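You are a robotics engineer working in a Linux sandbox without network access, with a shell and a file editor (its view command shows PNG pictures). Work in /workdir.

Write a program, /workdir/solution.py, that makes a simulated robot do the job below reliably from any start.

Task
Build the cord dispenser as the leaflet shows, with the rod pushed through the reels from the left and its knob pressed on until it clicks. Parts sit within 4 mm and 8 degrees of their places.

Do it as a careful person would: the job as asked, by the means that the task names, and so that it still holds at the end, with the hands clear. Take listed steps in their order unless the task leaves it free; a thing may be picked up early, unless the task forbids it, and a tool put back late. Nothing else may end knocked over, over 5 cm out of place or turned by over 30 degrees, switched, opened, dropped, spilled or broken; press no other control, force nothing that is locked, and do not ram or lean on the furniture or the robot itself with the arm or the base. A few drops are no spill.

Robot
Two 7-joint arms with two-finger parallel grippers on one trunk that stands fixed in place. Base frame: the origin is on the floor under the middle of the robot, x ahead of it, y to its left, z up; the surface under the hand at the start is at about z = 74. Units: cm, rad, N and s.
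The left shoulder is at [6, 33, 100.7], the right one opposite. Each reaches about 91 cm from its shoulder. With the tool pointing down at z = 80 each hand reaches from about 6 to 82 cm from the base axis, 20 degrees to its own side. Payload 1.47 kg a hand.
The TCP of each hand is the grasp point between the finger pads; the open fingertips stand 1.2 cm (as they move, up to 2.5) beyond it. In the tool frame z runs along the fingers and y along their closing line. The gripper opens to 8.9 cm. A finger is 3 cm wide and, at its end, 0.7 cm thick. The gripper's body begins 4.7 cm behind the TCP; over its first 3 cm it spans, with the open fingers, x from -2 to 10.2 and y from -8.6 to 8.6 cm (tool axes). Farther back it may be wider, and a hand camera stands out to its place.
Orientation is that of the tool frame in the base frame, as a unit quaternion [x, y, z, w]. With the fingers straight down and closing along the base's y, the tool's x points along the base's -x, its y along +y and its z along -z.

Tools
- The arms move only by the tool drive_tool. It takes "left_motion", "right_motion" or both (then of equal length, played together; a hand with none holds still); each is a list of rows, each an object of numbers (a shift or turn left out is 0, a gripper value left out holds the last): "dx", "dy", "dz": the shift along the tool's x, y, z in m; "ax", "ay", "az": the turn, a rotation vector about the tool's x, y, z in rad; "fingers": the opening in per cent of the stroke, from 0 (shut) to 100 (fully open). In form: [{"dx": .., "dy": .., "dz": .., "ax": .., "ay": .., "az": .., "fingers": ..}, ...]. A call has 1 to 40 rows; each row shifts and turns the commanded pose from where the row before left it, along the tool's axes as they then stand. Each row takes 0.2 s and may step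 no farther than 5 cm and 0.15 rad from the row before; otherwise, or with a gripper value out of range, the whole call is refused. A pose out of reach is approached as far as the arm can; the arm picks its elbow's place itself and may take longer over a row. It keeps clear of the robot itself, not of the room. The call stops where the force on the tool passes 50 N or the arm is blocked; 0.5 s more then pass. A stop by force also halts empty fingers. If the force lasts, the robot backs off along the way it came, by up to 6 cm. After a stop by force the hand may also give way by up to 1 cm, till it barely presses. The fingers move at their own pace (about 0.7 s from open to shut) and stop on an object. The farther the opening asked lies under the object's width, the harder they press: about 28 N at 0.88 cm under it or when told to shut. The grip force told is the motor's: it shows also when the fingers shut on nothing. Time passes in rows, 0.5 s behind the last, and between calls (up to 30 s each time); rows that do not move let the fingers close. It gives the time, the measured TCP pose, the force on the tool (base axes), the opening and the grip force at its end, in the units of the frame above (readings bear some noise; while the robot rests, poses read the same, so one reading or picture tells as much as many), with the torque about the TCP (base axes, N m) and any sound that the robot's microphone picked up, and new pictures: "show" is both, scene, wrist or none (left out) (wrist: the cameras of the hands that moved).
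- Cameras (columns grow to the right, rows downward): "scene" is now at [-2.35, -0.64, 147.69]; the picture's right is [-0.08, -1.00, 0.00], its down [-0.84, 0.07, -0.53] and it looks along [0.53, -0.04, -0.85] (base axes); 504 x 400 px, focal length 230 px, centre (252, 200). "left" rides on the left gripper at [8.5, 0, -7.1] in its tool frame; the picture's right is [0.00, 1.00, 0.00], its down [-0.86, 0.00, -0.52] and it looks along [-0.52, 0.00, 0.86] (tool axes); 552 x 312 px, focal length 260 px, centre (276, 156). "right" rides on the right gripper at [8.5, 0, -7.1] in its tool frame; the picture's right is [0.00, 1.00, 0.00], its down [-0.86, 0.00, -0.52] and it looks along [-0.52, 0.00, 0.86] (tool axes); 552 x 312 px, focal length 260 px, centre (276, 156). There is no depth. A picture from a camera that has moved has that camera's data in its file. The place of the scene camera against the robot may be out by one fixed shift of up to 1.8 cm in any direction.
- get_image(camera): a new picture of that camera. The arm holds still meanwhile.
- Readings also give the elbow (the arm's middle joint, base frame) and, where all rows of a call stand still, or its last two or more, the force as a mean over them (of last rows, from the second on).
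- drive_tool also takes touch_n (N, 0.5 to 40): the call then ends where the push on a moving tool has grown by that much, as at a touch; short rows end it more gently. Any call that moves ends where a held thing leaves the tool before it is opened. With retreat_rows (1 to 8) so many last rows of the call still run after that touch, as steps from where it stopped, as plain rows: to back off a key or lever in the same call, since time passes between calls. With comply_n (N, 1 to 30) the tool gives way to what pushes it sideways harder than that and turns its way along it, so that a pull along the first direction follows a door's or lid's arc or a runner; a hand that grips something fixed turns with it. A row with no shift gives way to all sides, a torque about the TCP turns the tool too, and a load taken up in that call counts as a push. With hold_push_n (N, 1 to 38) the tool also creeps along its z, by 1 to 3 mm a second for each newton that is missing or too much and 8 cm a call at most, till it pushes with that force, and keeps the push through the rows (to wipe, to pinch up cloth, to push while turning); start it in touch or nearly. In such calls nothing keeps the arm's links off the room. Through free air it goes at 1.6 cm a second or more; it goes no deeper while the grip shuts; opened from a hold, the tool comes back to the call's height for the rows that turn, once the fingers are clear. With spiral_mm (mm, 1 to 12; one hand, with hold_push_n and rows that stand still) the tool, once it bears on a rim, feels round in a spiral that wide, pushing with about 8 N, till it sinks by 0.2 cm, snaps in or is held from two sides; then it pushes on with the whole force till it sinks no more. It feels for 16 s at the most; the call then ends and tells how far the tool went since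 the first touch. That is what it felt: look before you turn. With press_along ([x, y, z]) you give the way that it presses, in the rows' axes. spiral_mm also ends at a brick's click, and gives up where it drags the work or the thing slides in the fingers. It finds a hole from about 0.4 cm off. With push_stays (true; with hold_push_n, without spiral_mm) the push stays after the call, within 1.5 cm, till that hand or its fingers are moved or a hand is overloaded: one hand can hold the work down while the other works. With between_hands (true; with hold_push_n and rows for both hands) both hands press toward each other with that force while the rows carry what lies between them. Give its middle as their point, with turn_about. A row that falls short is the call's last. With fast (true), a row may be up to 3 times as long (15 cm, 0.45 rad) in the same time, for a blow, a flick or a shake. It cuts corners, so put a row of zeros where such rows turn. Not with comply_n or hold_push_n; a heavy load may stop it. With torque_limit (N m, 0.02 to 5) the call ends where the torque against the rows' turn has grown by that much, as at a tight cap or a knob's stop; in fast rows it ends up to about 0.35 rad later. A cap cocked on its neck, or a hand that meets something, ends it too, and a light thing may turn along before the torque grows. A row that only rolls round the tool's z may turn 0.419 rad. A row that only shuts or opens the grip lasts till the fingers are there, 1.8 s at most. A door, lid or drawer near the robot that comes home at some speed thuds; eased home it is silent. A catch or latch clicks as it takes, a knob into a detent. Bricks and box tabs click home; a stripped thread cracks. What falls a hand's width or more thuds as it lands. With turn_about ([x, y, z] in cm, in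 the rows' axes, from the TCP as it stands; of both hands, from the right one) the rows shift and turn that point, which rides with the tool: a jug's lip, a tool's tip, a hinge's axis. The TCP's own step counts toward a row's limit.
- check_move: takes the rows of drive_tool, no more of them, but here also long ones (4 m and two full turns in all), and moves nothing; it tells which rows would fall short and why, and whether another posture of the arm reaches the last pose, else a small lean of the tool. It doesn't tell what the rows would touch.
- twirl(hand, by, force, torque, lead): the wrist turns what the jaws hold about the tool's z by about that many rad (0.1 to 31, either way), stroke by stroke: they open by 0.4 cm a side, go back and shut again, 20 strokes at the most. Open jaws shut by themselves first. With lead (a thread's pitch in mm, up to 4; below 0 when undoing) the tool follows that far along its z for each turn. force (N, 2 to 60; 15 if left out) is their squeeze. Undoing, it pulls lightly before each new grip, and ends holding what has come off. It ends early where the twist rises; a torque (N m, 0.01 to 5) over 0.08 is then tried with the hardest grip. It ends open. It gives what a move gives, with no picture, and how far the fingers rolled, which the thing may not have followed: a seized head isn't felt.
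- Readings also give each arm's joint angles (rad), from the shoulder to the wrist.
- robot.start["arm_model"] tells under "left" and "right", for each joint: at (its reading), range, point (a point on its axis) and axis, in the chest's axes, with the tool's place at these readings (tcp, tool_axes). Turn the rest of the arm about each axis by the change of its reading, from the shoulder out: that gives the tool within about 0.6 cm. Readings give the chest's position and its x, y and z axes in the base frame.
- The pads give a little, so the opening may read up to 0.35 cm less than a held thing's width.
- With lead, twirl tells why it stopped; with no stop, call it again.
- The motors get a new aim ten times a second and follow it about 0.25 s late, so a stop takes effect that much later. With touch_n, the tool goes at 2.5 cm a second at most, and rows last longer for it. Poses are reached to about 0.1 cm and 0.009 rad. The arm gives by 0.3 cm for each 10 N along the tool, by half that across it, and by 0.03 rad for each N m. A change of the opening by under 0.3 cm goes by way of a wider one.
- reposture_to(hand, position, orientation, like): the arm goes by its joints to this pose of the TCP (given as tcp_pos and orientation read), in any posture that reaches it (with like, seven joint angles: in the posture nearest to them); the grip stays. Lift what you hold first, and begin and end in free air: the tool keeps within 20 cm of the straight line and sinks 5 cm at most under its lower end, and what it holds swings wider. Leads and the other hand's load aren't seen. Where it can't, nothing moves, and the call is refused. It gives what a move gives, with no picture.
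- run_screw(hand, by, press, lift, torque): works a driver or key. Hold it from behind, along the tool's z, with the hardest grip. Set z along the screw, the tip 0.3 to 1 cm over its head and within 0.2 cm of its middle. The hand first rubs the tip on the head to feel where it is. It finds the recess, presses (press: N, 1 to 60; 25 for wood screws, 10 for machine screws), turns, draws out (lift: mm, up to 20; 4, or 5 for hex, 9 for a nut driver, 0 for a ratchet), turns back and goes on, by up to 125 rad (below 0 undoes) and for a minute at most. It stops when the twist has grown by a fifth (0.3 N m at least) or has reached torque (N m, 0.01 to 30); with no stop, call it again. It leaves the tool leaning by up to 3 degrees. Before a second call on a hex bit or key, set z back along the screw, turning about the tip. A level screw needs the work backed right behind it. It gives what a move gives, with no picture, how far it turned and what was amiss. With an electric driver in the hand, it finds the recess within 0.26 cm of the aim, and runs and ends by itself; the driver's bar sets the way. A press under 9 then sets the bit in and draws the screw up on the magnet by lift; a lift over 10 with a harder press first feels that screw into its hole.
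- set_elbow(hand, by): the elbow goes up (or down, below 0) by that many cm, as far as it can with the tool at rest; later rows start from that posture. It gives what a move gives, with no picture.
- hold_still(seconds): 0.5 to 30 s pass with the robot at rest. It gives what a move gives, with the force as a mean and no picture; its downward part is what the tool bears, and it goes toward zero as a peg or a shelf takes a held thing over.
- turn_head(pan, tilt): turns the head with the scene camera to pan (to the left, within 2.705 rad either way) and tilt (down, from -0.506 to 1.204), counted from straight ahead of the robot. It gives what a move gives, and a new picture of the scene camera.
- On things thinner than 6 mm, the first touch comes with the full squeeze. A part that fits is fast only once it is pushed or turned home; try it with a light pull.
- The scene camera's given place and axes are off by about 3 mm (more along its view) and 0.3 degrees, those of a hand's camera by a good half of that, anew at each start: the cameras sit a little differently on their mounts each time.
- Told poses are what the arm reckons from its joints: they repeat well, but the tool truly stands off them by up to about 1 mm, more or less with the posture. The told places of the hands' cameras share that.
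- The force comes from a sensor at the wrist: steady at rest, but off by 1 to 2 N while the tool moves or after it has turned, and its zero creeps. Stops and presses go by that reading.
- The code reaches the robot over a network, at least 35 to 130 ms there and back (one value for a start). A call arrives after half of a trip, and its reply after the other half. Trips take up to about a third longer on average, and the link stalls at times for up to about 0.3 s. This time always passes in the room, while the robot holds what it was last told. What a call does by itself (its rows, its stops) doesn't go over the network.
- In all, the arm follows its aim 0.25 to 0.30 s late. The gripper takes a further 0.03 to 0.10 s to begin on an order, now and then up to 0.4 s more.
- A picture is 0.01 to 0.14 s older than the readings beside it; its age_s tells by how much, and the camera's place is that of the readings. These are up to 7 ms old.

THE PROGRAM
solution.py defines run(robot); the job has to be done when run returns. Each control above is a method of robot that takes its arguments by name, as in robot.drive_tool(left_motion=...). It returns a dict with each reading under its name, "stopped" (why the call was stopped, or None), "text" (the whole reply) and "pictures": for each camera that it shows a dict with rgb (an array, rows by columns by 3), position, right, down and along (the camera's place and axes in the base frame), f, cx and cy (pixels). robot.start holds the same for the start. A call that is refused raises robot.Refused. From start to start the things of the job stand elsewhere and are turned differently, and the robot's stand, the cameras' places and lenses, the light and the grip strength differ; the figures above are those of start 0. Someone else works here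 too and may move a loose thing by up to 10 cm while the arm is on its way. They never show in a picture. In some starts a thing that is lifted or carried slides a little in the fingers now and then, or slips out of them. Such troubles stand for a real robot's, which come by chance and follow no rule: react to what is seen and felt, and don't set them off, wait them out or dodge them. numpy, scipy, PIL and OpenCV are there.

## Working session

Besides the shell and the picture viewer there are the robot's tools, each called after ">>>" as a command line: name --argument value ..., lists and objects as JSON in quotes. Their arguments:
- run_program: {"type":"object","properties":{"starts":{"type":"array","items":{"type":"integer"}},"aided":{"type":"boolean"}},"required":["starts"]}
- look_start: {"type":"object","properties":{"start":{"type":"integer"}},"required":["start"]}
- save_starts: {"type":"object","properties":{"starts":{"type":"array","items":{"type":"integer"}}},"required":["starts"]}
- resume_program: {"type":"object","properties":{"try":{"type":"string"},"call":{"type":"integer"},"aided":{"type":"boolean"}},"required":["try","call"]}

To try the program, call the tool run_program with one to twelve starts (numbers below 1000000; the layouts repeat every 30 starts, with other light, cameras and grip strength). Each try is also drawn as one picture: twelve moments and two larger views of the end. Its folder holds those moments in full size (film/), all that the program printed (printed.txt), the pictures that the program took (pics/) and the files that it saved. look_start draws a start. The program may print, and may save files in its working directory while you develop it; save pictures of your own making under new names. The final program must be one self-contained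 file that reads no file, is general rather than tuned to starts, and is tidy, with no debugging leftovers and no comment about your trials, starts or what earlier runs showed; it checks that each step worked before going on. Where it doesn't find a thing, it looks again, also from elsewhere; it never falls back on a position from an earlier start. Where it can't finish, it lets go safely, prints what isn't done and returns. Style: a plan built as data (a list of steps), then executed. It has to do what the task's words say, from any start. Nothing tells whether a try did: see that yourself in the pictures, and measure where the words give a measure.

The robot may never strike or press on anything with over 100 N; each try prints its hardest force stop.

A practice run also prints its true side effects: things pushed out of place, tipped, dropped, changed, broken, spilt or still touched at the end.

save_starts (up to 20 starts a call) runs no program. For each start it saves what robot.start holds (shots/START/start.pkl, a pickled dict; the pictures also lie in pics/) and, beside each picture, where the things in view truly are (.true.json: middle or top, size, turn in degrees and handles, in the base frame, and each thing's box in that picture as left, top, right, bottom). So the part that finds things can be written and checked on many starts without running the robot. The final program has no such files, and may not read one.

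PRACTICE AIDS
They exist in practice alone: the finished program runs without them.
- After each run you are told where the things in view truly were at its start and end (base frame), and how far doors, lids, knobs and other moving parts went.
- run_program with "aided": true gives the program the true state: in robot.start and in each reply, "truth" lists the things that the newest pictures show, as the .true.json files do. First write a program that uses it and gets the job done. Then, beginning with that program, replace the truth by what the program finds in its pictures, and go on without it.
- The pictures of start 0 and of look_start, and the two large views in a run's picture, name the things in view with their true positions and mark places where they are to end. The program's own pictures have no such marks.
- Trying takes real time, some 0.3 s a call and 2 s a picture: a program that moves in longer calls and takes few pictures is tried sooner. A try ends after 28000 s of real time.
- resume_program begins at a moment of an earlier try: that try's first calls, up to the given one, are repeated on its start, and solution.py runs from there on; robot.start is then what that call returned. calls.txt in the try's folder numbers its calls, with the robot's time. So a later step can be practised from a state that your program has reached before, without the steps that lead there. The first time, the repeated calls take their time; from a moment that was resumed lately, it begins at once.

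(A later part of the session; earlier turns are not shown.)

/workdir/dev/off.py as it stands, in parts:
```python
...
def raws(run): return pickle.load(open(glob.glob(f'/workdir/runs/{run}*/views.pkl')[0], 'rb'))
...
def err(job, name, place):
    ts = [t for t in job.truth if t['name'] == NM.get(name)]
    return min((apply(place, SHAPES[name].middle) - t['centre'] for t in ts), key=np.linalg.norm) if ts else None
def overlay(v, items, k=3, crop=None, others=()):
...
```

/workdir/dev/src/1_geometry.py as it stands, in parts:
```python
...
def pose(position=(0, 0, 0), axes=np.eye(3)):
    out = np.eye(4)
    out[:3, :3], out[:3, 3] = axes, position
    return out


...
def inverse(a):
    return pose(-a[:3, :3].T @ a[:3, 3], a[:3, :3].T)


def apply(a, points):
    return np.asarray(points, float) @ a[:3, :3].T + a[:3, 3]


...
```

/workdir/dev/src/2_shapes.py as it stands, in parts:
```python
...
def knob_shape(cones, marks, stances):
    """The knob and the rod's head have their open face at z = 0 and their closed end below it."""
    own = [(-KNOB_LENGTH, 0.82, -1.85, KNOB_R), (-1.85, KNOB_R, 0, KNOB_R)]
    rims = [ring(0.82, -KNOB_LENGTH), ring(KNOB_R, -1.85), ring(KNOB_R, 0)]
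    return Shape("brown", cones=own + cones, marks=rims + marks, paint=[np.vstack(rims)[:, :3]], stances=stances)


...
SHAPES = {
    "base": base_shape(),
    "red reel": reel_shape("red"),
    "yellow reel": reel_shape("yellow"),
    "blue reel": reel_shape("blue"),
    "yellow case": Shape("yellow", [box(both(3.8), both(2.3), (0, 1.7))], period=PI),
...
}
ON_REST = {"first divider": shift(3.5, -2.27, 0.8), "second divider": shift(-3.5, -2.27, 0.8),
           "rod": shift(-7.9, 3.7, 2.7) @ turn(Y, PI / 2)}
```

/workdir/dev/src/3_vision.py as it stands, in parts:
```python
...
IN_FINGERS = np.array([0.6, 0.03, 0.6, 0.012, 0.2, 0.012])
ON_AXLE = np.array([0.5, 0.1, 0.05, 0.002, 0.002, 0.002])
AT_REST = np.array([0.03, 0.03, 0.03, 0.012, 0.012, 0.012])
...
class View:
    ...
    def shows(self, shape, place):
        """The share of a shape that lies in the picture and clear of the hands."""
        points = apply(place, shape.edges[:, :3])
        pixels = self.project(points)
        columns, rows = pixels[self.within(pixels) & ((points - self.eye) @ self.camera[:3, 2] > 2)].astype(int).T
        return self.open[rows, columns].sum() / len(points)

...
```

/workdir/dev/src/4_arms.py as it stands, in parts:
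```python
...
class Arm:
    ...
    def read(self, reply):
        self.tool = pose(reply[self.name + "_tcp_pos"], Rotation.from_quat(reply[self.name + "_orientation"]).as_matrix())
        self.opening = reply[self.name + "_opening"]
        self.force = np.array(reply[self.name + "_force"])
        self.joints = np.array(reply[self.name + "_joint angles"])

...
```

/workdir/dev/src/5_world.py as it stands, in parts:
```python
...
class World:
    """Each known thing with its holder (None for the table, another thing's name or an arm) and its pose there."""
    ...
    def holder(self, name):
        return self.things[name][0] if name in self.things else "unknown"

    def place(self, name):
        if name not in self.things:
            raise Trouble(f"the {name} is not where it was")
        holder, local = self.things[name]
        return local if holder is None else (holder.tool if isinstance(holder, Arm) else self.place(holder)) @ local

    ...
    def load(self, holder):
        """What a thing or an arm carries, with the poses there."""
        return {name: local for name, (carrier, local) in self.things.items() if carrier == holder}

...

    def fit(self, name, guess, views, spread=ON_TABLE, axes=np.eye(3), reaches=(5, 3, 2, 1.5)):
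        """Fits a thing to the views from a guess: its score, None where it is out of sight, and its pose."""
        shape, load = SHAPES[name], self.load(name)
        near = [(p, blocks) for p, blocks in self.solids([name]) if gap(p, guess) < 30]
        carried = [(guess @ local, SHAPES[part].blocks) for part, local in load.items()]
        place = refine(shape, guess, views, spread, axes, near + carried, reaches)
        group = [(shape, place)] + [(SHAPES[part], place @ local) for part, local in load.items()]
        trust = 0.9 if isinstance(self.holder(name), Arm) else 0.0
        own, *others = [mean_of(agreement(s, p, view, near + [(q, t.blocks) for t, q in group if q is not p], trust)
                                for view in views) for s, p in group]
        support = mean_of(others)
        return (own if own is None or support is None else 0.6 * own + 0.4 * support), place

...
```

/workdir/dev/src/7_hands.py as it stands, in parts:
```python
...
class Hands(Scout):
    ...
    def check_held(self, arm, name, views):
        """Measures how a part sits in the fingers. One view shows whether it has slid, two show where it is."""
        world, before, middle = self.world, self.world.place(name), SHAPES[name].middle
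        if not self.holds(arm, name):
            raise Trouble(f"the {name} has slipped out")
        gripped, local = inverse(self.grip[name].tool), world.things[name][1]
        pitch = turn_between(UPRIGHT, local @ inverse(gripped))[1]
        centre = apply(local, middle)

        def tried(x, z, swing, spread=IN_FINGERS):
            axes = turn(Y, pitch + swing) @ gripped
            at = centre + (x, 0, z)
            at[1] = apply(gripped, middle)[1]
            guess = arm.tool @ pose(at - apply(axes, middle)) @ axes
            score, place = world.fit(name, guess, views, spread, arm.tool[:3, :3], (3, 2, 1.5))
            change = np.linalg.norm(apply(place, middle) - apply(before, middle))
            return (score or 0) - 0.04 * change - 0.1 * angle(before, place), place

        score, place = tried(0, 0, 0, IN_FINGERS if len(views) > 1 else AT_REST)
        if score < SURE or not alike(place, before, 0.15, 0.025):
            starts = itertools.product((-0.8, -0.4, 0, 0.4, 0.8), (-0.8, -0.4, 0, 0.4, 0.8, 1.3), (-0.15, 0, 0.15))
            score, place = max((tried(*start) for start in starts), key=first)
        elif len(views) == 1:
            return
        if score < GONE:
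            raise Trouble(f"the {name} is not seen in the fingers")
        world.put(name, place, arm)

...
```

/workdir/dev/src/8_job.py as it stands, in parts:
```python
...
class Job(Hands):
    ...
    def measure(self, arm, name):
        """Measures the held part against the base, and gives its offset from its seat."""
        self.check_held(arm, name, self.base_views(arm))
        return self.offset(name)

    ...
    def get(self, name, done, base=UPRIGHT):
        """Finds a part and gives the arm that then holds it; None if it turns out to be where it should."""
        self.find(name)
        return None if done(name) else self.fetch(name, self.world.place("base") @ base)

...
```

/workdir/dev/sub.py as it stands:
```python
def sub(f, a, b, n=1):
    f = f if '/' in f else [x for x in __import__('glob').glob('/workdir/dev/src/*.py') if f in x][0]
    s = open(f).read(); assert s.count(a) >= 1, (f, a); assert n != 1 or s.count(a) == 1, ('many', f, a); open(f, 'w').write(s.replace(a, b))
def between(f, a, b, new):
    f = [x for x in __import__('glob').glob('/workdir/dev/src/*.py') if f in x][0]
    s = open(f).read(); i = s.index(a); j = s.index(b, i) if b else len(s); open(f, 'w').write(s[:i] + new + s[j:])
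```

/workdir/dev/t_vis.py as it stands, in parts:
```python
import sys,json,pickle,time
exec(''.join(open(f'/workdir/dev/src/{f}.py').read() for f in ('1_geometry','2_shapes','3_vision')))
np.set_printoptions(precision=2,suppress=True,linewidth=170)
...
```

View /tmp/m.jpg

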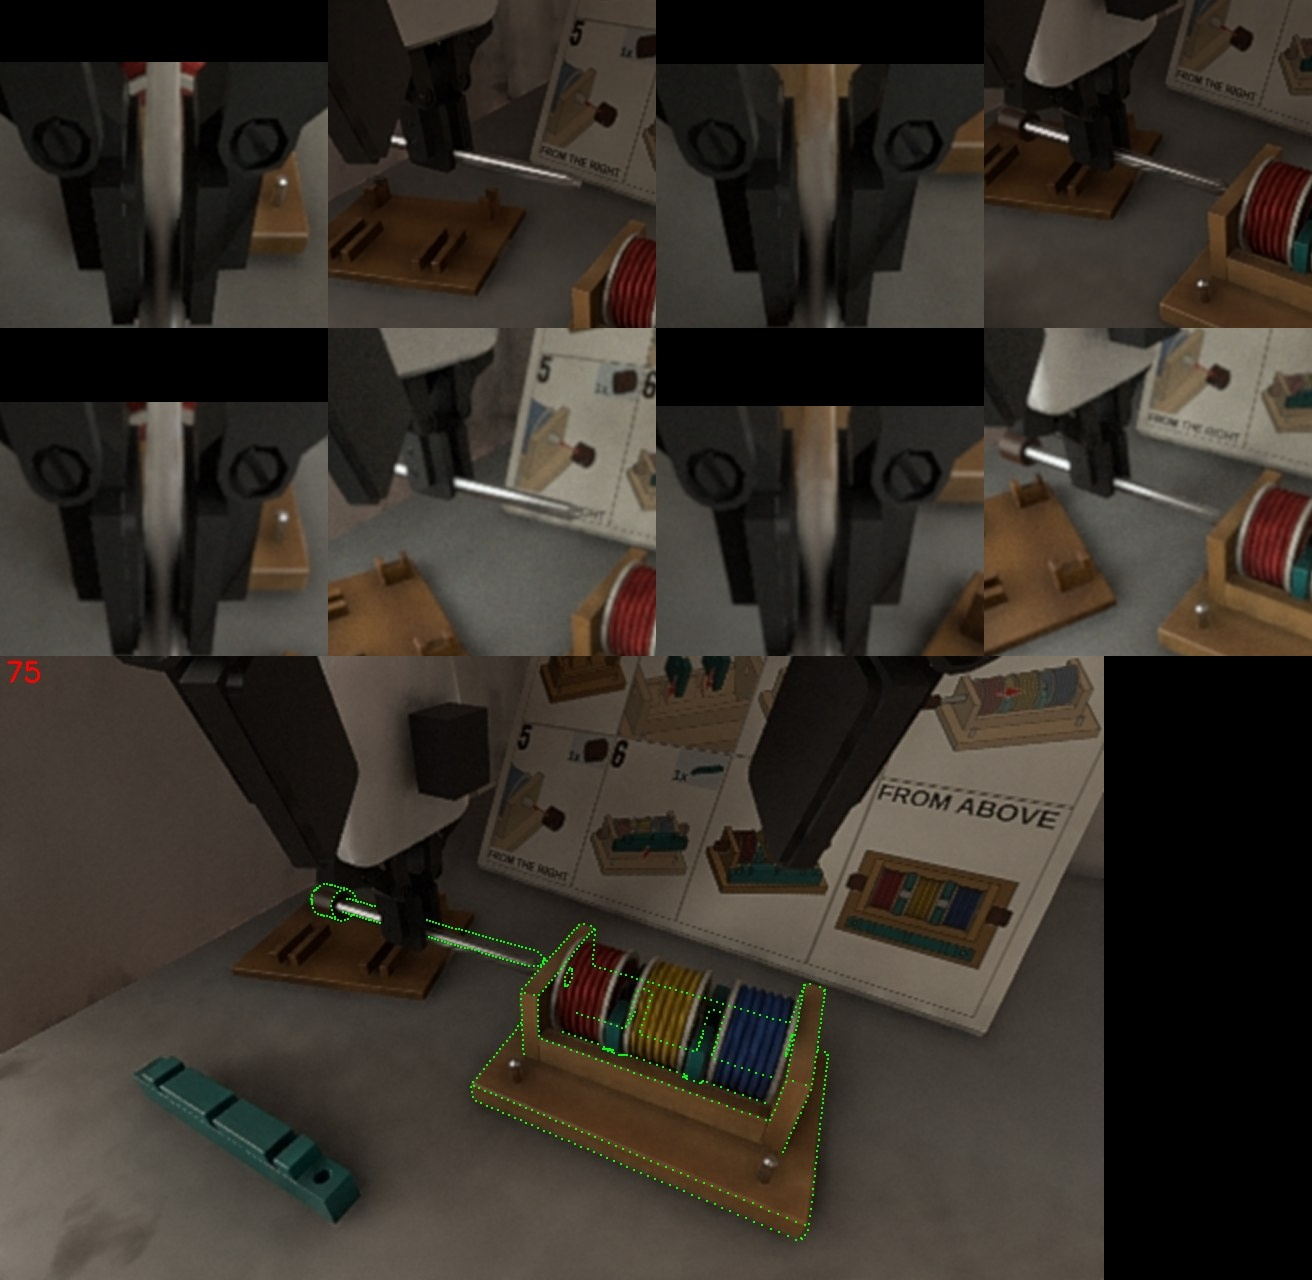

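```bash
cd /workdir; python - <<'E'
import glob,re,numpy as np
for f in sorted(glob.glob('runs/0[12]*/dev.log')):
    for l in open(f):
        m=re.match(r'\s+held(\d) (.*?) \[(.*?)\].* moved \[(.*?)\] nominal\+ \[(.*?)\] rot \[(.*?)\](?: err\[(.*?)\])?',l)
        if m:
            mv=np.array(m[4].split(),float)
            if np.linalg.norm(mv)>0.4 and m[1]=='2' and m[2]!='rod': print(f[5:15],m[2],m[3],'mv',m[4],'nom',m[5],'rot',m[6],'err',m[7])
E
echo; grep -h "held2 rod" runs/02[02]*/dev.log | awk '{print}' | sed 's/.*nominal+//' | head -0; python - <<'E'
import pickle
r=pickle.load(open('/workdir/runs/022_start9/views.pkl','rb'))
for n in (70,73,75,79): print([t for t in r[n-1]['truth'] if 'reel rod' in t['name']])
E
```

```text
016_start2 first divider 0.7 mv  0.3  -0.03 -0.55 nom  0.3  -0.03 -0.55 rot -0.29 -1.87 -0.11 err  0.   -0.04  0.01
020_start0 second divider 0.78 mv -0.16 -0.05  0.54 nom -0.16 -0.05  0.54 rot -0.27 -0.67  0.17 err -0.12 -0.08 -0.06
020_start1 comb 0.85 mv 0.73 0.02 0.11 nom 0.73 0.02 0.11 rot -0.53  0.25 -0.09 err 0.01 0.03 0.03
020_start3 second divider 0.71 mv -0.09 -0.03  0.45 nom -0.09 -0.03  0.45 rot  0.13 -1.27 -0.17 err -0.07  0.03 -0.09
022_start1 red reel 0.78 mv 0.51 0.01 0.05 nom 0.51 0.01 0.05 rot -0.    0.02 -0.25 err -0.02 -0.07 -0.06
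022_start4 yellow reel 0.79 mv  0.64  0.01 -0.07 nom  0.64  0.01 -0.07 rot -0.   -0.44 -0.05 err -0.   -0.05 -0.03

[{'name': 'reel rod', 'centre': [62.4, 27.8, 76.7], 'size': [2.2, 2.2, 17.8], 'yaw': 15.0, 'tilt': 90, 'foot_top_z': [75.4, 77.9]}]
[{'name': 'reel rod', 'centre': [57.0, 18.1, 84.0], 'size': [2.2, 2.2, 17.8], 'yaw': -1.0, 'tilt': 90, 'foot_top_z': [82.7, 85.4]}]
[{'name': 'reel rod', 'centre': [57.0, 17.4, 78.9], 'size': [2.2, 2.2, 17.8], 'yaw': 6.0, 'tilt': 91, 'foot_top_z': [77.4, 80.4]}]
[{'name': 'reel rod', 'centre': [57.0, 14.8, 78.5], 'size': [2.2, 2.2, 17.8], 'yaw': 12.0, 'tilt': 93, 'foot_top_z': [76.8, 80.2]}]
```

```bash
cd /workdir; export OMP_NUM_THREADS=1 OPENBLAS_NUM_THREADS=1
python - <<'E'
exec(open('/workdir/dev/sub.py').read())
sub('2_shapes','''ON_REST = {''','''ROD_HEAD = knob_shape([], [], [])
ON_REST = {''')
sub('5_world','''reaches=(5, 3, 2, 1.5)):
        """Fits a thing to the views from a guess: its score, None where it is out of sight, and its pose."""
        shape, load = SHAPES[name], self.load(name)
''','''reaches=(5, 3, 2, 1.5)):
        """Fits a thing to the views from a guess: its score, None where it is out of sight, and its pose.

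        Seen from the side, the gleam on the held rod's shaft outshines its outline, so that only its head counts.
        """
        held, load = isinstance(self.holder(name), Arm), self.load(name)
        shape = ROD_HEAD if held and name == "rod" else SHAPES[name]
''')
sub('5_world','''        trust = 0.9 if isinstance(self.holder(name), Arm) else 0.0
''','''        trust = 0.9 if held and name != "rod" else 0.0
''')
sub('7_hands','''        centre = apply(local, middle)

        def tried(x, z, swing, spread=IN_FINGERS):
''','''        centre = apply(local, middle)
        loose, swings = (UNTURNED, (0,)) if name == "rod" else (IN_FINGERS, (-0.15, 0, 0.15))

        def tried(x, z, swing, spread=loose):
''')
sub('7_hands','tried(0, 0, 0, IN_FINGERS if','tried(0, 0, 0, loose if')
sub('7_hands','0.8, 1.3), (-0.15, 0, 0.15))','0.8, 1.3), swings)')
sub('3_vision','''ON_AXLE = ''','''UNTURNED = np.array([0.6, 0.03, 0.6, 0.001, 0.001, 0.001])
ON_AXLE = ''')
E
cat > /tmp/t2.py <<'E'
exec(open('/workdir/dev/off.py').read())
import re
for run in ['020_start0','020_start1','020_start3']+[f'022_start{i}' for i in range(4,12)]:
    vs=[]; k=0; out=[]
    for l in open(f'/workdir/runs/{run}/dev.log'):
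        if m:=re.match(r'  view (\d+)',l): vs.append(int(m[1]))
        if 'held2 rod' in l and k<3:
            k+=1; a,b=vs[-2:]
            _,v2,_=load(run,b); job,v1,arm=load(run,a); w=job.world; job.truth=raws(run)[b-1]['truth']
            w.things['rod']=(arm,inverse(job.grip['rod'].tool)); job.look=lambda ar: v1 if ar.name==arm.name else v2
            sc=[]; f=World.fit
            def fit(self,n,*a,**k):
                r=f(self,n,*a,**k)
                if n=='rod': sc.append(r[0] or 0)
                return r
            World.fit=fit; p0=w.place('rod')
            try: job.measure(arm,'rod'); out.append(f"{sc[0]:.2f}/{max(sc):.2f} sh{v1.shows(ROD_HEAD,p0):.1f},{v2.shows(ROD_HEAD,p0):.1f} d{w.place('rod')[:3,3]-p0[:3,3]} e{err(job,'rod',w.place('rod'))}")
            except Trouble as e: out.append(str(e))
            World.fit=f
    print(run,*out,sep='\n   ')
E
python /tmp/t2.py | sed 's/  */ /g; s/\[ /[/g; s/ \]/]/g'
```

```text
020_start0
 0.81/0.82 sh1.0,0.1 d[-0. -0.07 -0.38] e[-0.07 -0.06 -0.31]
 0.46/0.55 sh1.0,0.6 d[0.06 -0.08 0.22] e[-0.02 -0.09 0.24]
 0.44/0.48 sh1.0,0.6 d[0.06 -0.08 0.23] e[-0.04 -0.04 0.23]
020_start1
 0.81/0.82 sh1.0,0.0 d[-0.01 -0.04 -0.17] e[0.02 0.06 -0.21]
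 0.79/0.79 sh1.0,0.6 d[-0.02 -0.01 -0.04] e[0. 0.05 -0.06]
 0.64/0.64 sh1.0,1.0 d[-0.01 -0. -0.02] e[0.08 0.06 0.01]
020_start3
 0.82/0.82 sh1.0,0.0 d[0.01 0.02 -0.08] e[-0.09 -0.05 -0.17]
 0.47/0.47 sh1.0,0.5 d[0.02 0.03 0.03] e[-0.04 0.02 -0.08]
 0.46/0.47 sh1.0,0.5 d[0.01 0.02 0.] e[-0.05 0.03 -0.12]
022_start4
 0.75/0.75 sh1.0,0.0 d[-0.01 -0.04 -0.12] e[-0.03 -0.07 -0.18]
 0.72/0.72 sh1.0,0.5 d[-0.01 -0.04 -0.09] e[-0.07 -0.07 -0.09]
 0.74/0.74 sh1.0,0.6 d[-0.01 -0.04 -0.11] e[-0.06 -0.03 -0.09]
022_start5
 0.78/0.78 sh1.0,0.0 d[-0. -0.04 -0.12] e[-0.1 -0.1 -0.19]
 0.52/0.54 sh1.0,0.9 d[0. -0.02 -0.01] e[-0.1 -0.11 0.03]
 0.58/0.59 sh1.0,1.0 d[0.03 -0.02 -0.07] e[-0.04 -0.11 -0.12]
022_start6
 0.73/0.74 sh1.0,0.0 d[0. -0.05 -0.29] e[-0.01 -0.06 -0.33]
 0.48/0.48 sh1.0,0.8 d[0.01 -0.03 -0.13] e[0.04 -0.02 -0.15]
 0.72/0.73 sh1.0,0.0 d[0. -0.01 -0.31] e[0.03 -0.08 -0.37]
022_start7
 0.72/0.74 sh1.0,0.0 d[-0. 0.02 -0.29] e[0.04 0.02 -0.26]
 0.63/0.63 sh1.0,0.6 d[0.01 0.05 -0.21] e[0.08 -0.01 -0.2]
 0.64/0.64 sh1.0,0.6 d[0.01 0.06 -0.18] e[0.01 0.02 -0.13]
022_start8
 0.80/0.80 sh1.0,0.0 d[0. -0.02 -0.09] e[0.02 -0.02 -0.13]
 0.62/0.62 sh1.0,1.0 d[-0. -0.01 -0.02] e[0. 0.07 -0.11]
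 0.63/0.63 sh1.0,1.0 d[0.01 -0.01 -0.07] e[0.06 0.02 -0.09]
022_start9
 0.79/0.80 sh1.0,0.0 d[0. 0.02 -0.25] e[0. -0.1 -0.22]
 0.58/0.58 sh1.0,1.0 d[0. 0.03 -0.18] e[0.01 -0.11 -0.16]
 0.52/0.52 sh1.0,1.0 d[0.01 0.05 -0.12] e[-0.01 -0.05 -0.12]
022_start10
 0.81/0.81 sh1.0,0.0 d[-0. 0.01 -0.16] e[-0.04 -0.03 -0.25]
 0.50/0.53 sh1.0,0.7 d[0.01 0.01 -0.01] e[0.07 -0.05 -0.06]
 0.57/0.57 sh1.0,1.0 d[0. 0.01 -0.02] e[0.01 -0.05 -0.02]
022_start11
 0.74/0.74 sh1.0,0.0 d[0.01 -0.05 -0.3] e[0. -0.09 -0.31]
 0.55/0.57 sh1.0,0.6 d[0.04 -0.01 0.03] e[0.09 -0.09 -0.04]
 0.55/0.55 sh1.0,0.9 d[0.07 -0. -0.02] e[0.04 -0.05 0.02]
```

```bash
cd /workdir; export OMP_NUM_THREADS=1; cat > /tmp/t3.py <<'E'
exec(open('/workdir/dev/off.py').read())
tiles=[]
for run,n in (('022_start9',72),('022_start9',74),('022_start6',64),('020_start0',66),('022_start8',62),('022_start11',66)):
    rs=raws(run); n=[r['n'] for r in rs if r['things'].get('rod',[0])[0]=='left' and r['arm']=='left'][n%4==2]
    job,v,arm=load(run,n); p=arm.tool@inverse(job.grip['rod'].tool); SHAPES['h']=ROD_HEAD
    tiles.append(overlay(v,[('h',p)],3,(apply(p,[0,0,-1.]),70)))
cv2.imwrite('/tmp/m.jpg',np.vstack([np.hstack(tiles[:3]),np.hstack(tiles[3:])]))
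E
python /tmp/t3.py
```

```text
(no output)
```

View /tmp/m.jpg

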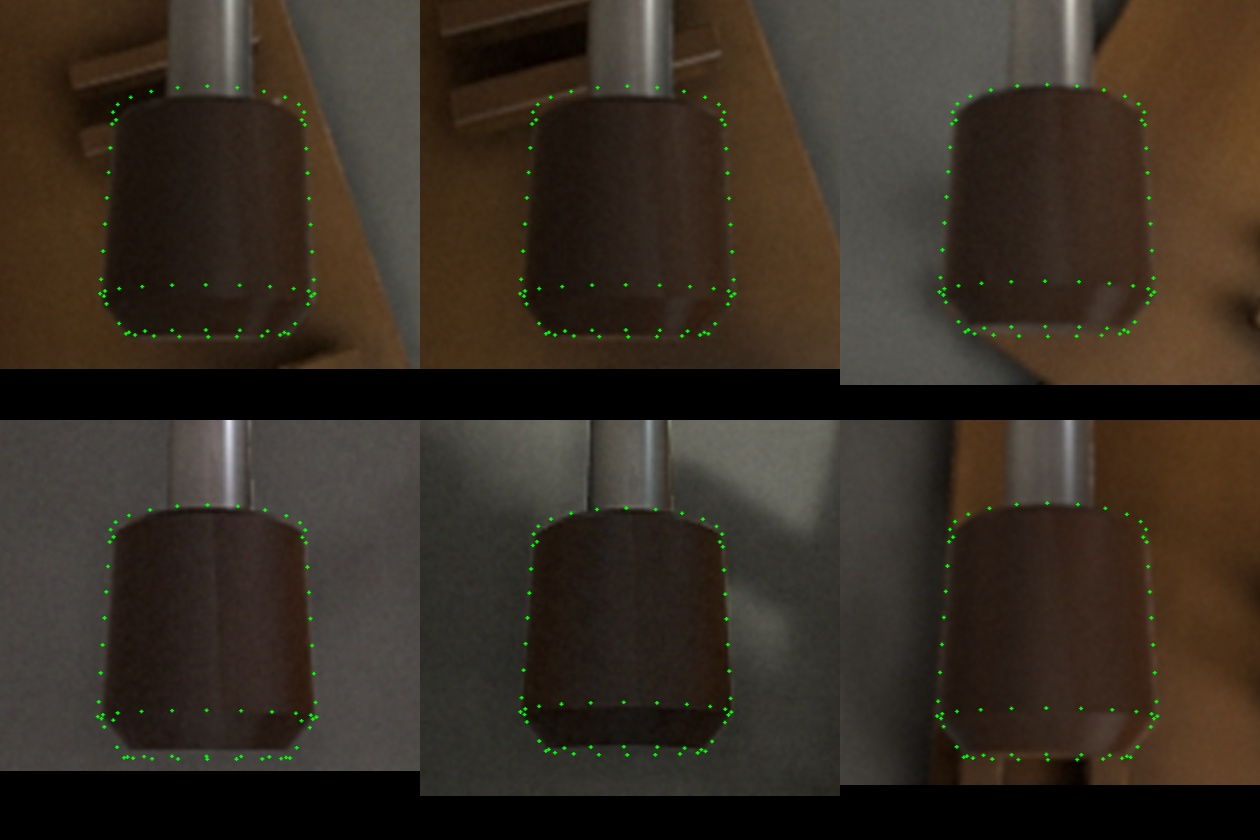

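```bash
cd /workdir; wc -l dev/src/*; cat dev/build.sh
```

```text
   96 dev/src/1_geometry.py
  190 dev/src/2_shapes.py
  383 dev/src/3_vision.py
  145 dev/src/4_arms.py
  178 dev/src/5_world.py
   56 dev/src/6_grips.py
  493 dev/src/7_hands.py
  359 dev/src/8_job.py
 1900 total
#!/bin/bash
# build.sh [extra files...]
cd /workdir && cat dev/src/*.py "$@" > solution.py && python -c "import ast;ast.parse(open('/workdir/solution.py').read())" && wc -l solution.py
```

```bash
cd /workdir; cat dev/src/8_job*
```

```text
# ---------------------------------------------------------------- the job

LEFT_STROKE = box((-29, 0), both(3.5, AXLE_Y), (3.4, 12))
RIGHT_STROKE = box((0, 20), both(9, AXLE_Y), (3.4, 12))
HEADROOM = box(both(16), both(9, AXLE_Y), (7, 16))
PECKS = 0.03 * np.array([0 * Z, -Y, Y, Z, -Z, Z - Y, -Z - Y, Z + Y, -Z + Y])


def upright_on_table(place):
    return shift(*place[:2, 3], TABLE) @ turn(Z, heading(place))


class Job(Hands):
    """The steps of the leaflet, each with a test of whether it is done."""

    def __init__(self, robot):
        super().__init__(robot)
        self.clicked = False

    def suits_base(self, place, margin):
        """Whether the base faces the robot at this pose, with room for the hands where they still have to go."""
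        world = self.world
        strokes = [HEADROOM] + [LEFT_STROKE] * (not self.is_seated("rod")) + [RIGHT_STROKE] * (not self.knob_clicked())
        fixed = [(world.place(name), SHAPES[name].blocks) for name in world.load(None)
                 if name != "base" and name not in world.fallen]
        return (abs(wrap(heading(place) + PI / 2)) < 0.3 + 0.1 * (margin < 0) and place[1, 3] < world.wall - 33 - min(margin, 0)
                and separation([(place, SHAPES["base"].blocks[:3])], world.solids(["base"])) > margin
                and separation([(place, strokes)], fixed) > min(margin, 0.2))

    def base_spot(self):
        """The nearest place that suits the base."""
        now = upright_on_table(self.world.place("base"))

        def cost(place):
            return (gap(place, now) + 0.5 * np.hypot(place[0, 3] - 47, place[1, 3])
                    + 12 * abs(wrap(heading(place) + PI / 2)))

        spots = [shift(now[0, 3] + x, now[1, 3] + y, TABLE) @ turn(Z, yaw - PI / 2)
                 for x in range(-8, 9, 2) for y in range(-12, 13, 2) for yaw in (0, -0.2, 0.2)]
        for margin, place in itertools.product((3.0, 1.5, 0.4), sorted(spots, key=cost)):
            if place[0, 3] > self.world.front + 5 and self.suits_base(place, margin):
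                return place
        raise Trouble("there is no free place for the base")

    def base_ready(self):
        world = self.world
        if world.holder("base") is not None or world.place("base")[2, 2] < 0.998:
            return False
        return self.is_seated("comb") or self.suits_base(world.place("base"), -0.8 if world.load("base") else -0.1)

    def set_base(self):
        """Stands the base with its pins toward the robot and with room along its axle."""
        world = self.world
        self.find("base")
        if self.base_ready():
            return
        if world.holder("base") is None:
            self.recover(put_down=True)
        arm = self.fetch("base", self.base_spot())
        self.travel(arm, shift(z=3) @ self.base_spot() @ self.grip["base"].tool)
        view = self.look(arm)
        self.check_held(arm, "base", [view])
        world.observe(view)
        goal = self.base_spot() @ inverse(world.things["base"][1])
        self.travel(arm, shift(z=2.5) @ goal)
        self.body.drive(arm, [shift(z=-0.6) @ goal], step=0.3, touch_n=4)
        self.let_go(arm, "base", None, 2)
        world.put("base", upright_on_table(world.place("base")))
        if "base" not in world.observe(self.look(arm)):
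            raise Trouble("the base is not seen standing on the table")

    def tool_for(self, name, offset):
        """The tool's pose that puts the held part at its seat, shifted by offset along the base's axes."""
        return self.world.place("base") @ pose(offset) @ PARTS[name].seat @ inverse(self.world.things[name][1])

    def offset(self, name):
        return (inverse(self.world.place("base")) @ self.world.place(name))[:3, 3] - PARTS[name].seat[:3, 3]

    def is_seated(self, name, slack=(0.45, 0.35, 0.35)):
        if self.world.holder(name) != "base":
            return False
        local, seat = self.world.things[name][1], PARTS[name].seat
        return bool((np.abs(local[:3, 3] - seat[:3, 3]) < slack).all()) and angle(local, seat) < 0.25

    def vantage(self, arm, target, slant, working):
        """A pose from which a hand sees a point of the base from its own side, turned by slant to front or back.

        It keeps clear of the solids in working.
        """
        base = self.world.place("base")
        for (distance, height), swing in itertools.product(((24, 0.6), (27, 0.62), (30, 0.65), (34, 0.65)),
                                                           (slant, -slant, 0.6 * slant)):
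            out = apply(turn(Z, heading(base) + PI / 2 + arm.side * (PI / 2 + swing)) @ turn(Y, -height), X)
            tool = frame(apply(base, target) + distance * out, -out, np.cross(out, Z)) @ inverse(arm.mount)
            hand = [(tool, hand_blocks(STROKE))]
            if separation(hand, working) > 3 and self.world.room(hand) > 2 and arm.solve(tool) is not None:
                return tool
        return None

    def watch(self, arm, name, offsets, slant):
        """Has the other hand watch the place where this one holds a part at these offsets from its seat."""
        watcher = self.body.other(arm)
        working = [solid for offset in offsets for solid in self.loaded(arm, self.tool_for(name, offset))]
        tool = self.vantage(watcher, (PARTS[name].seat[0, 3], AXLE_Y, 5), slant, working)
        if tool is None:
            self.park(watcher)
        elif not alike(watcher.tool, tool, 3.5, 0.15):
            self.travel(watcher, tool, STROKE, firm=True)

    def base_views(self, arm):
        """Both hands' views. The base is measured in this hand's if that shows it, and sets the other camera right."""
        world, views = self.world, [self.look(arm), self.look(self.body.other(arm))]
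        shown = [view.shows(SHAPES["base"], world.place("base")) for view in views]
        lead, second = views if shown[0] > min(0.35, shown[1]) else views[::-1]
        if not world.follow("base", lead, 0.2):
            if not world.follow("base", second, 0.2):
                world.forget("base")
                raise Trouble("the base is not where it was")
        elif second.shows(SHAPES["base"], world.place("base")) > 0.3:
            score, base = world.fit("base", world.place("base"), [second])
            if (score or 0) > PLAUSIBLE:
                second.camera = world.place("base") @ inverse(base) @ second.camera
        return views

    def measure(self, arm, name):
        """Measures the held part against the base, and gives its offset from its seat."""
        self.check_held(arm, name, self.base_views(arm))
        return self.offset(name)

    def line_up(self, arm, name, stages, slant=0.3):
        """Brings the held part by sight through these offsets from its seat; the first lies above everything."""
        before = self.world.place("base")
        self.travel(arm, self.tool_for(name, stages[0]))
        self.watch(arm, name, stages + [0.4 * stages[-1]], slant)
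        self.measure(arm, name)
        for goals in (stages[1:], stages[-1:], stages[-1:], []):
            if not alike(self.world.place("base"), before, 1.5, 0.1):
                raise Trouble("the base has moved")
            if goals and not alike(arm.tool, self.tool_for(name, goals[-1]), 0.12, 0.015):
                for goal in goals:
                    self.descend(arm, self.tool_for(name, goal))
                self.measure(arm, name)

    def review(self, arm, name):
        """Measures a part that has been left in the base, and forgets it if it is not seen there."""
        world, views = self.world, self.base_views(arm)
        base, seat = world.place("base"), PARTS[name].seat
        guesses, spread = [world.place(name)], LOOSE * 0.2
        if name in ("rod", "knob"):
            guesses, spread = [base @ shift(x) @ seat for x in self.offset(name)[0] + np.arange(-3, 3.1, 0.6)], ON_AXLE
        fits = [world.fit(name, guess, views, spread, base[:3, :3]) for guess in guesses + [base @ seat]]
        score, place = max(((score or 0, place) for score, place in fits), key=first)
        world.put(name, place, "base")
        if score < 0.5 * (GONE + PLAUSIBLE):
            world.forget(name)
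            raise Trouble(f"the {name} is not seen in the base")

    @contextlib.contextmanager
    def way_back(self, arm):
        """On trouble within, the hand first returns to where it is now."""
        start = arm.aim
        try:
            yield
        except Trouble:
            self.body.drive(arm, [start], step=1.0)
            raise

    def get(self, name, done, base=UPRIGHT):
        """Finds a part and gives the arm that then holds it; None if it turns out to be where it should."""
        self.find(name)
        return None if done(name) else self.fetch(name, self.world.place("base") @ base)

    def lower_in(self, name, entry, guided, spread):
        """Lowers a part into its seat. It first meets the base at the height entry, and is guided from guided down."""
        if not (arm := self.get(name, self.is_seated)):
            return
        self.line_up(arm, name, [max(entry + 2.5, 7) * Z, (entry + 0.5) * Z])
        self.body.move(arm, self.tool_for(name, (entry + 0.4) * Z))
        self.body.drive(arm, [self.tool_for(name, -0.4 * Z)], step=0.25, touch_n=5)
        if self.offset(name)[2] > guided:
            self.body.drive(arm, [arm.aim], still=2, hold_push_n=8, spiral_mm=3, press_along=(-arm.tool[2, :3]).tolist())
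            arm.aim = arm.tool
        if self.offset(name)[2] > guided:
            raise Trouble(f"the {name} does not go down")
        self.let_go(arm, name, "base", spread)
        self.review(arm, name)

    def rod_started(self, name):
        if self.world.holder(name) != "base":
            return False
        local = self.world.things[name][1]
        x, y, z = apply(local, ROD_LENGTH * Z)
        return x > -3 and np.hypot(y - AXLE_Y, z - AXLE_Z) < 1 and local[0, 2] > 0.98

    def start_rod(self, name):
        """Feeds the rod through the left wall and the first reels, as far as the fingers on its shaft allow."""
        if not (arm := self.get(name, self.rod_started, shift(-8))):
            return
        before = -(ROD_LENGTH + 1.5) * X
        self.line_up(arm, name, [before + 5 * Z, before, -(ROD_LENGTH + 0.6) * X], 1.1)
        self.body.move(arm, self.tool_for(name, -(ROD_LENGTH + 0.4) * X))
        fingers = apply(inverse(self.world.things[name][1]), (-1.5, 0, fingertip(1.0)))[2]
        with self.way_back(arm):
            for out in (13.5, fingers + 0.7):
                self.body.drive(arm, [self.tool_for(name, -out * X)], step=0.4, still=1, touch_n=10)
                if self.measure(arm, name)[0] < -out - 0.8:
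                    raise Trouble("the rod does not go in")
        self.let_go(arm, name, "base", 1.5)

    def check_rod(self):
        """Measures from above its head how far the rod is in."""
        self.travel(self.body.left, shift(z=5) @ self.world.place("rod") @ BY_HEAD.tool, wide(BY_HEAD))
        self.review(self.body.left, "rod")

    def at_wall(self, out):
        """The pose at which the fingers stand either side of the hole in the right wall, that far from it."""
        return self.world.place("base") @ grips((WALL_X + 1.5 + out, AXLE_Y, RAIL_Z), -Z, Y, 3.0, [-1])[0].tool

    def push_rod(self, name):
        """Takes the rod by its head and pushes it home, while the right hand keeps the base from sliding."""
        world, (arm, backer) = self.world, self.body.arms
        self.recover(put_down=True)
        self.travel(backer, shift(z=5) @ self.at_wall(1), 3.0)
        self.check_rod()
        if self.is_seated(name) or not self.rod_started(name):
            return
        for out in (1, 0.05):
            self.descend(backer, self.at_wall(out))
        self.descend(arm, world.place(name) @ BY_HEAD.tool)
        self.close_on(arm, name, BY_HEAD, wide(BY_HEAD))
        hole = world.place("base") @ shift(0.5 - WALL_X, AXLE_Y, AXLE_Z)
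        home = inverse(hole) @ pose(-self.offset(name)[0] * hole[:3, 0]) @ arm.aim
        try:
            for lean in PECKS:
                if lean.any():
                    back = shift(self.offset(name)[0] - 0.9) @ home
                    self.body.drive(arm, [pose(-0.9 * hole[:3, 0]) @ arm.aim, hole @ turn(lean) @ back], step=0.5)
                self.body.drive(arm, [hole @ turn(lean) @ shift(1.0) @ home], step=0.4, still=1, touch_n=10)
                if self.offset(name)[0] > -0.4:
                    break
        finally:
            self.let_go(arm, name, "base", 1.5)
            self.leave_end(backer)
        self.review(arm, name)

    def at_end(self, side, out):
        """The pose at which shut fingers touch the rod's head (side -1) or its knob (1), that much short of home."""
        tips = (side * (WALL_X + KNOB_LENGTH + 1.5 + out), AXLE_Y, AXLE_Z - 1.2)
        return self.world.place("base") @ grips(tips, -Z, Y, 0, [-side])[0].tool

    def back_rod(self):
        """Sets the left hand's shut fingers against the rod's head."""
        arm = self.body.left
        self.travel(arm, shift(z=5) @ self.at_end(-1, 1.2), 0, firm=True)
        self.descend(arm, self.at_end(-1, 1.2))
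        self.body.drive(arm, [self.at_end(-1, 0)], step=0.3, touch_n=10)

    def leave_end(self, arm):
        aside = pose(-1.2 * arm.side * self.world.place("base")[:3, 0]) @ arm.aim
        self.body.move(arm, aside, shift(z=HOVER) @ aside)

    def press(self, arm, tool_at):
        """Presses the knob on in short steps until it clicks or the push gets hard."""
        heard, axle = len(self.body.sounds), self.world.place("base")[:3, 0]
        for out in (0.5, 0.1, -0.2, -0.5, -0.8, -1.1, -1.4):
            reply = self.body.drive(arm, [tool_at(out)], step=0.2, still=1, touch_n=20)
            self.clicked |= any("snap" in sound or "click" in sound for sound in self.body.sounds[heard:])
            if self.clicked or reply["stopped"] or arm.force @ axle > 24:
                return

    def knob_started(self, name="knob"):
        return self.is_seated(name, (1.0, 0.4, 0.4))

    def knob_clicked(self, name="knob"):
        return self.clicked and self.knob_started(name)

    def start_knob(self, name):
        """Puts the knob on the rod's tip and presses it on, while the left hand backs the rod's head."""
        self.check_rod()
        if not self.is_seated("rod") or not (arm := self.get(name, self.knob_started)):
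            return
        self.clicked = False
        self.line_up(arm, name, [4 * X + 5 * Z, 4 * X, 2.4 * X], 1.1)
        with self.way_back(arm):
            self.back_rod()
            self.body.move(arm, self.tool_for(name, 2.0 * X))
            self.body.drive(arm, [self.tool_for(name, 0.7 * X)], step=0.2, still=1, touch_n=6)
            if self.offset(name)[0] > 1.1 or arm.force @ self.world.place("base")[:3, 0] > 5:
                raise Trouble("the knob does not go on the rod")
        try:
            self.press(arm, lambda out: self.tool_for(name, out * X))
        finally:
            self.let_go(arm, name, "base", 1.5)
        self.leave_end(self.body.left)
        self.review(arm, name)

    def click_knob(self, name):
        """Presses on the knob's end with shut fingers, against the left hand."""
        arm = self.body.right
        self.travel(arm, shift(z=5) @ self.at_end(1, 2), 0)
        self.back_rod()
        self.descend(arm, self.at_end(1, 2))
        self.press(arm, lambda out: self.at_end(1, out))
        for hand in (arm, self.body.left):
            self.leave_end(hand)
        self.body.set_fingers(arm, STROKE)
        self.review(arm, name)

    def hands_clear(self):
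        return all(arm.tool[2, 3] > TABLE + 20 and not self.world.load(arm) for arm in self.body.arms)

    def clear_hands(self):
        self.recover(put_down=True)
        for arm in self.body.arms:
            self.park(arm)


Step = collections.namedtuple("Step", "outcome done action part details", defaults=((), ()))

PLAN = [
    Step("table looked over", Job.is_surveyed, Job.survey),
    Step("base standing with its pins toward the robot", Job.base_ready, Job.set_base),
    Step("first divider in its slot", Job.is_seated, Job.lower_in, ("first divider",), (1.8, 1.1, 1.2)),
    Step("second divider in its slot", Job.is_seated, Job.lower_in, ("second divider",), (1.8, 1.1, 1.2)),
    Step("red reel in the left bay", Job.is_seated, Job.lower_in, ("red reel",), (4.4, 2.6, 1.2)),
    Step("yellow reel in the middle bay", Job.is_seated, Job.lower_in, ("yellow reel",), (3.5, 2.6, 1.2)),
    Step("blue reel in the right bay", Job.is_seated, Job.lower_in, ("blue reel",), (4.4, 2.6, 1.2)),
    Step("rod started from the left", Job.rod_started, Job.start_rod, ("rod",)),
    Step("rod pushed through the reels", Job.is_seated, Job.push_rod, ("rod",)),
    Step("knob on the rod", Job.knob_started, Job.start_knob, ("knob",)),
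    Step("knob pressed on until it clicks", Job.knob_clicked, Job.click_knob, ("knob",)),
    Step("comb on its pins", Job.is_seated, Job.lower_in, ("comb",), (1.6, 0.9, 0.7)),
    Step("hands clear", Job.hands_clear, Job.clear_hands),
]
PATIENCE = 9


def run(robot):
    """Always works on the first step of the plan that is not done, so that it goes back where something came undone."""
    job, tries = Job(robot), collections.Counter()

    def undone():
        return [step for step in PLAN if not step.done(job, *step.part)]

    while (steps := undone()) and tries[steps[0]] < PATIENCE:
        step = steps[0]
        tries[step] += 1
        try:
            step.action(job, *step.part, *step.details)
        except Trouble as trouble:
            print(f"Trouble on the way to '{step.outcome}': {trouble}.")
            with contextlib.suppress(Trouble):
                job.recover(put_down=tries[step] % 3 == 0)
    if undone():
        with contextlib.suppress(Trouble):
            job.clear_hands()
        print("Not done:", "; ".join(step.outcome for step in undone()))
```

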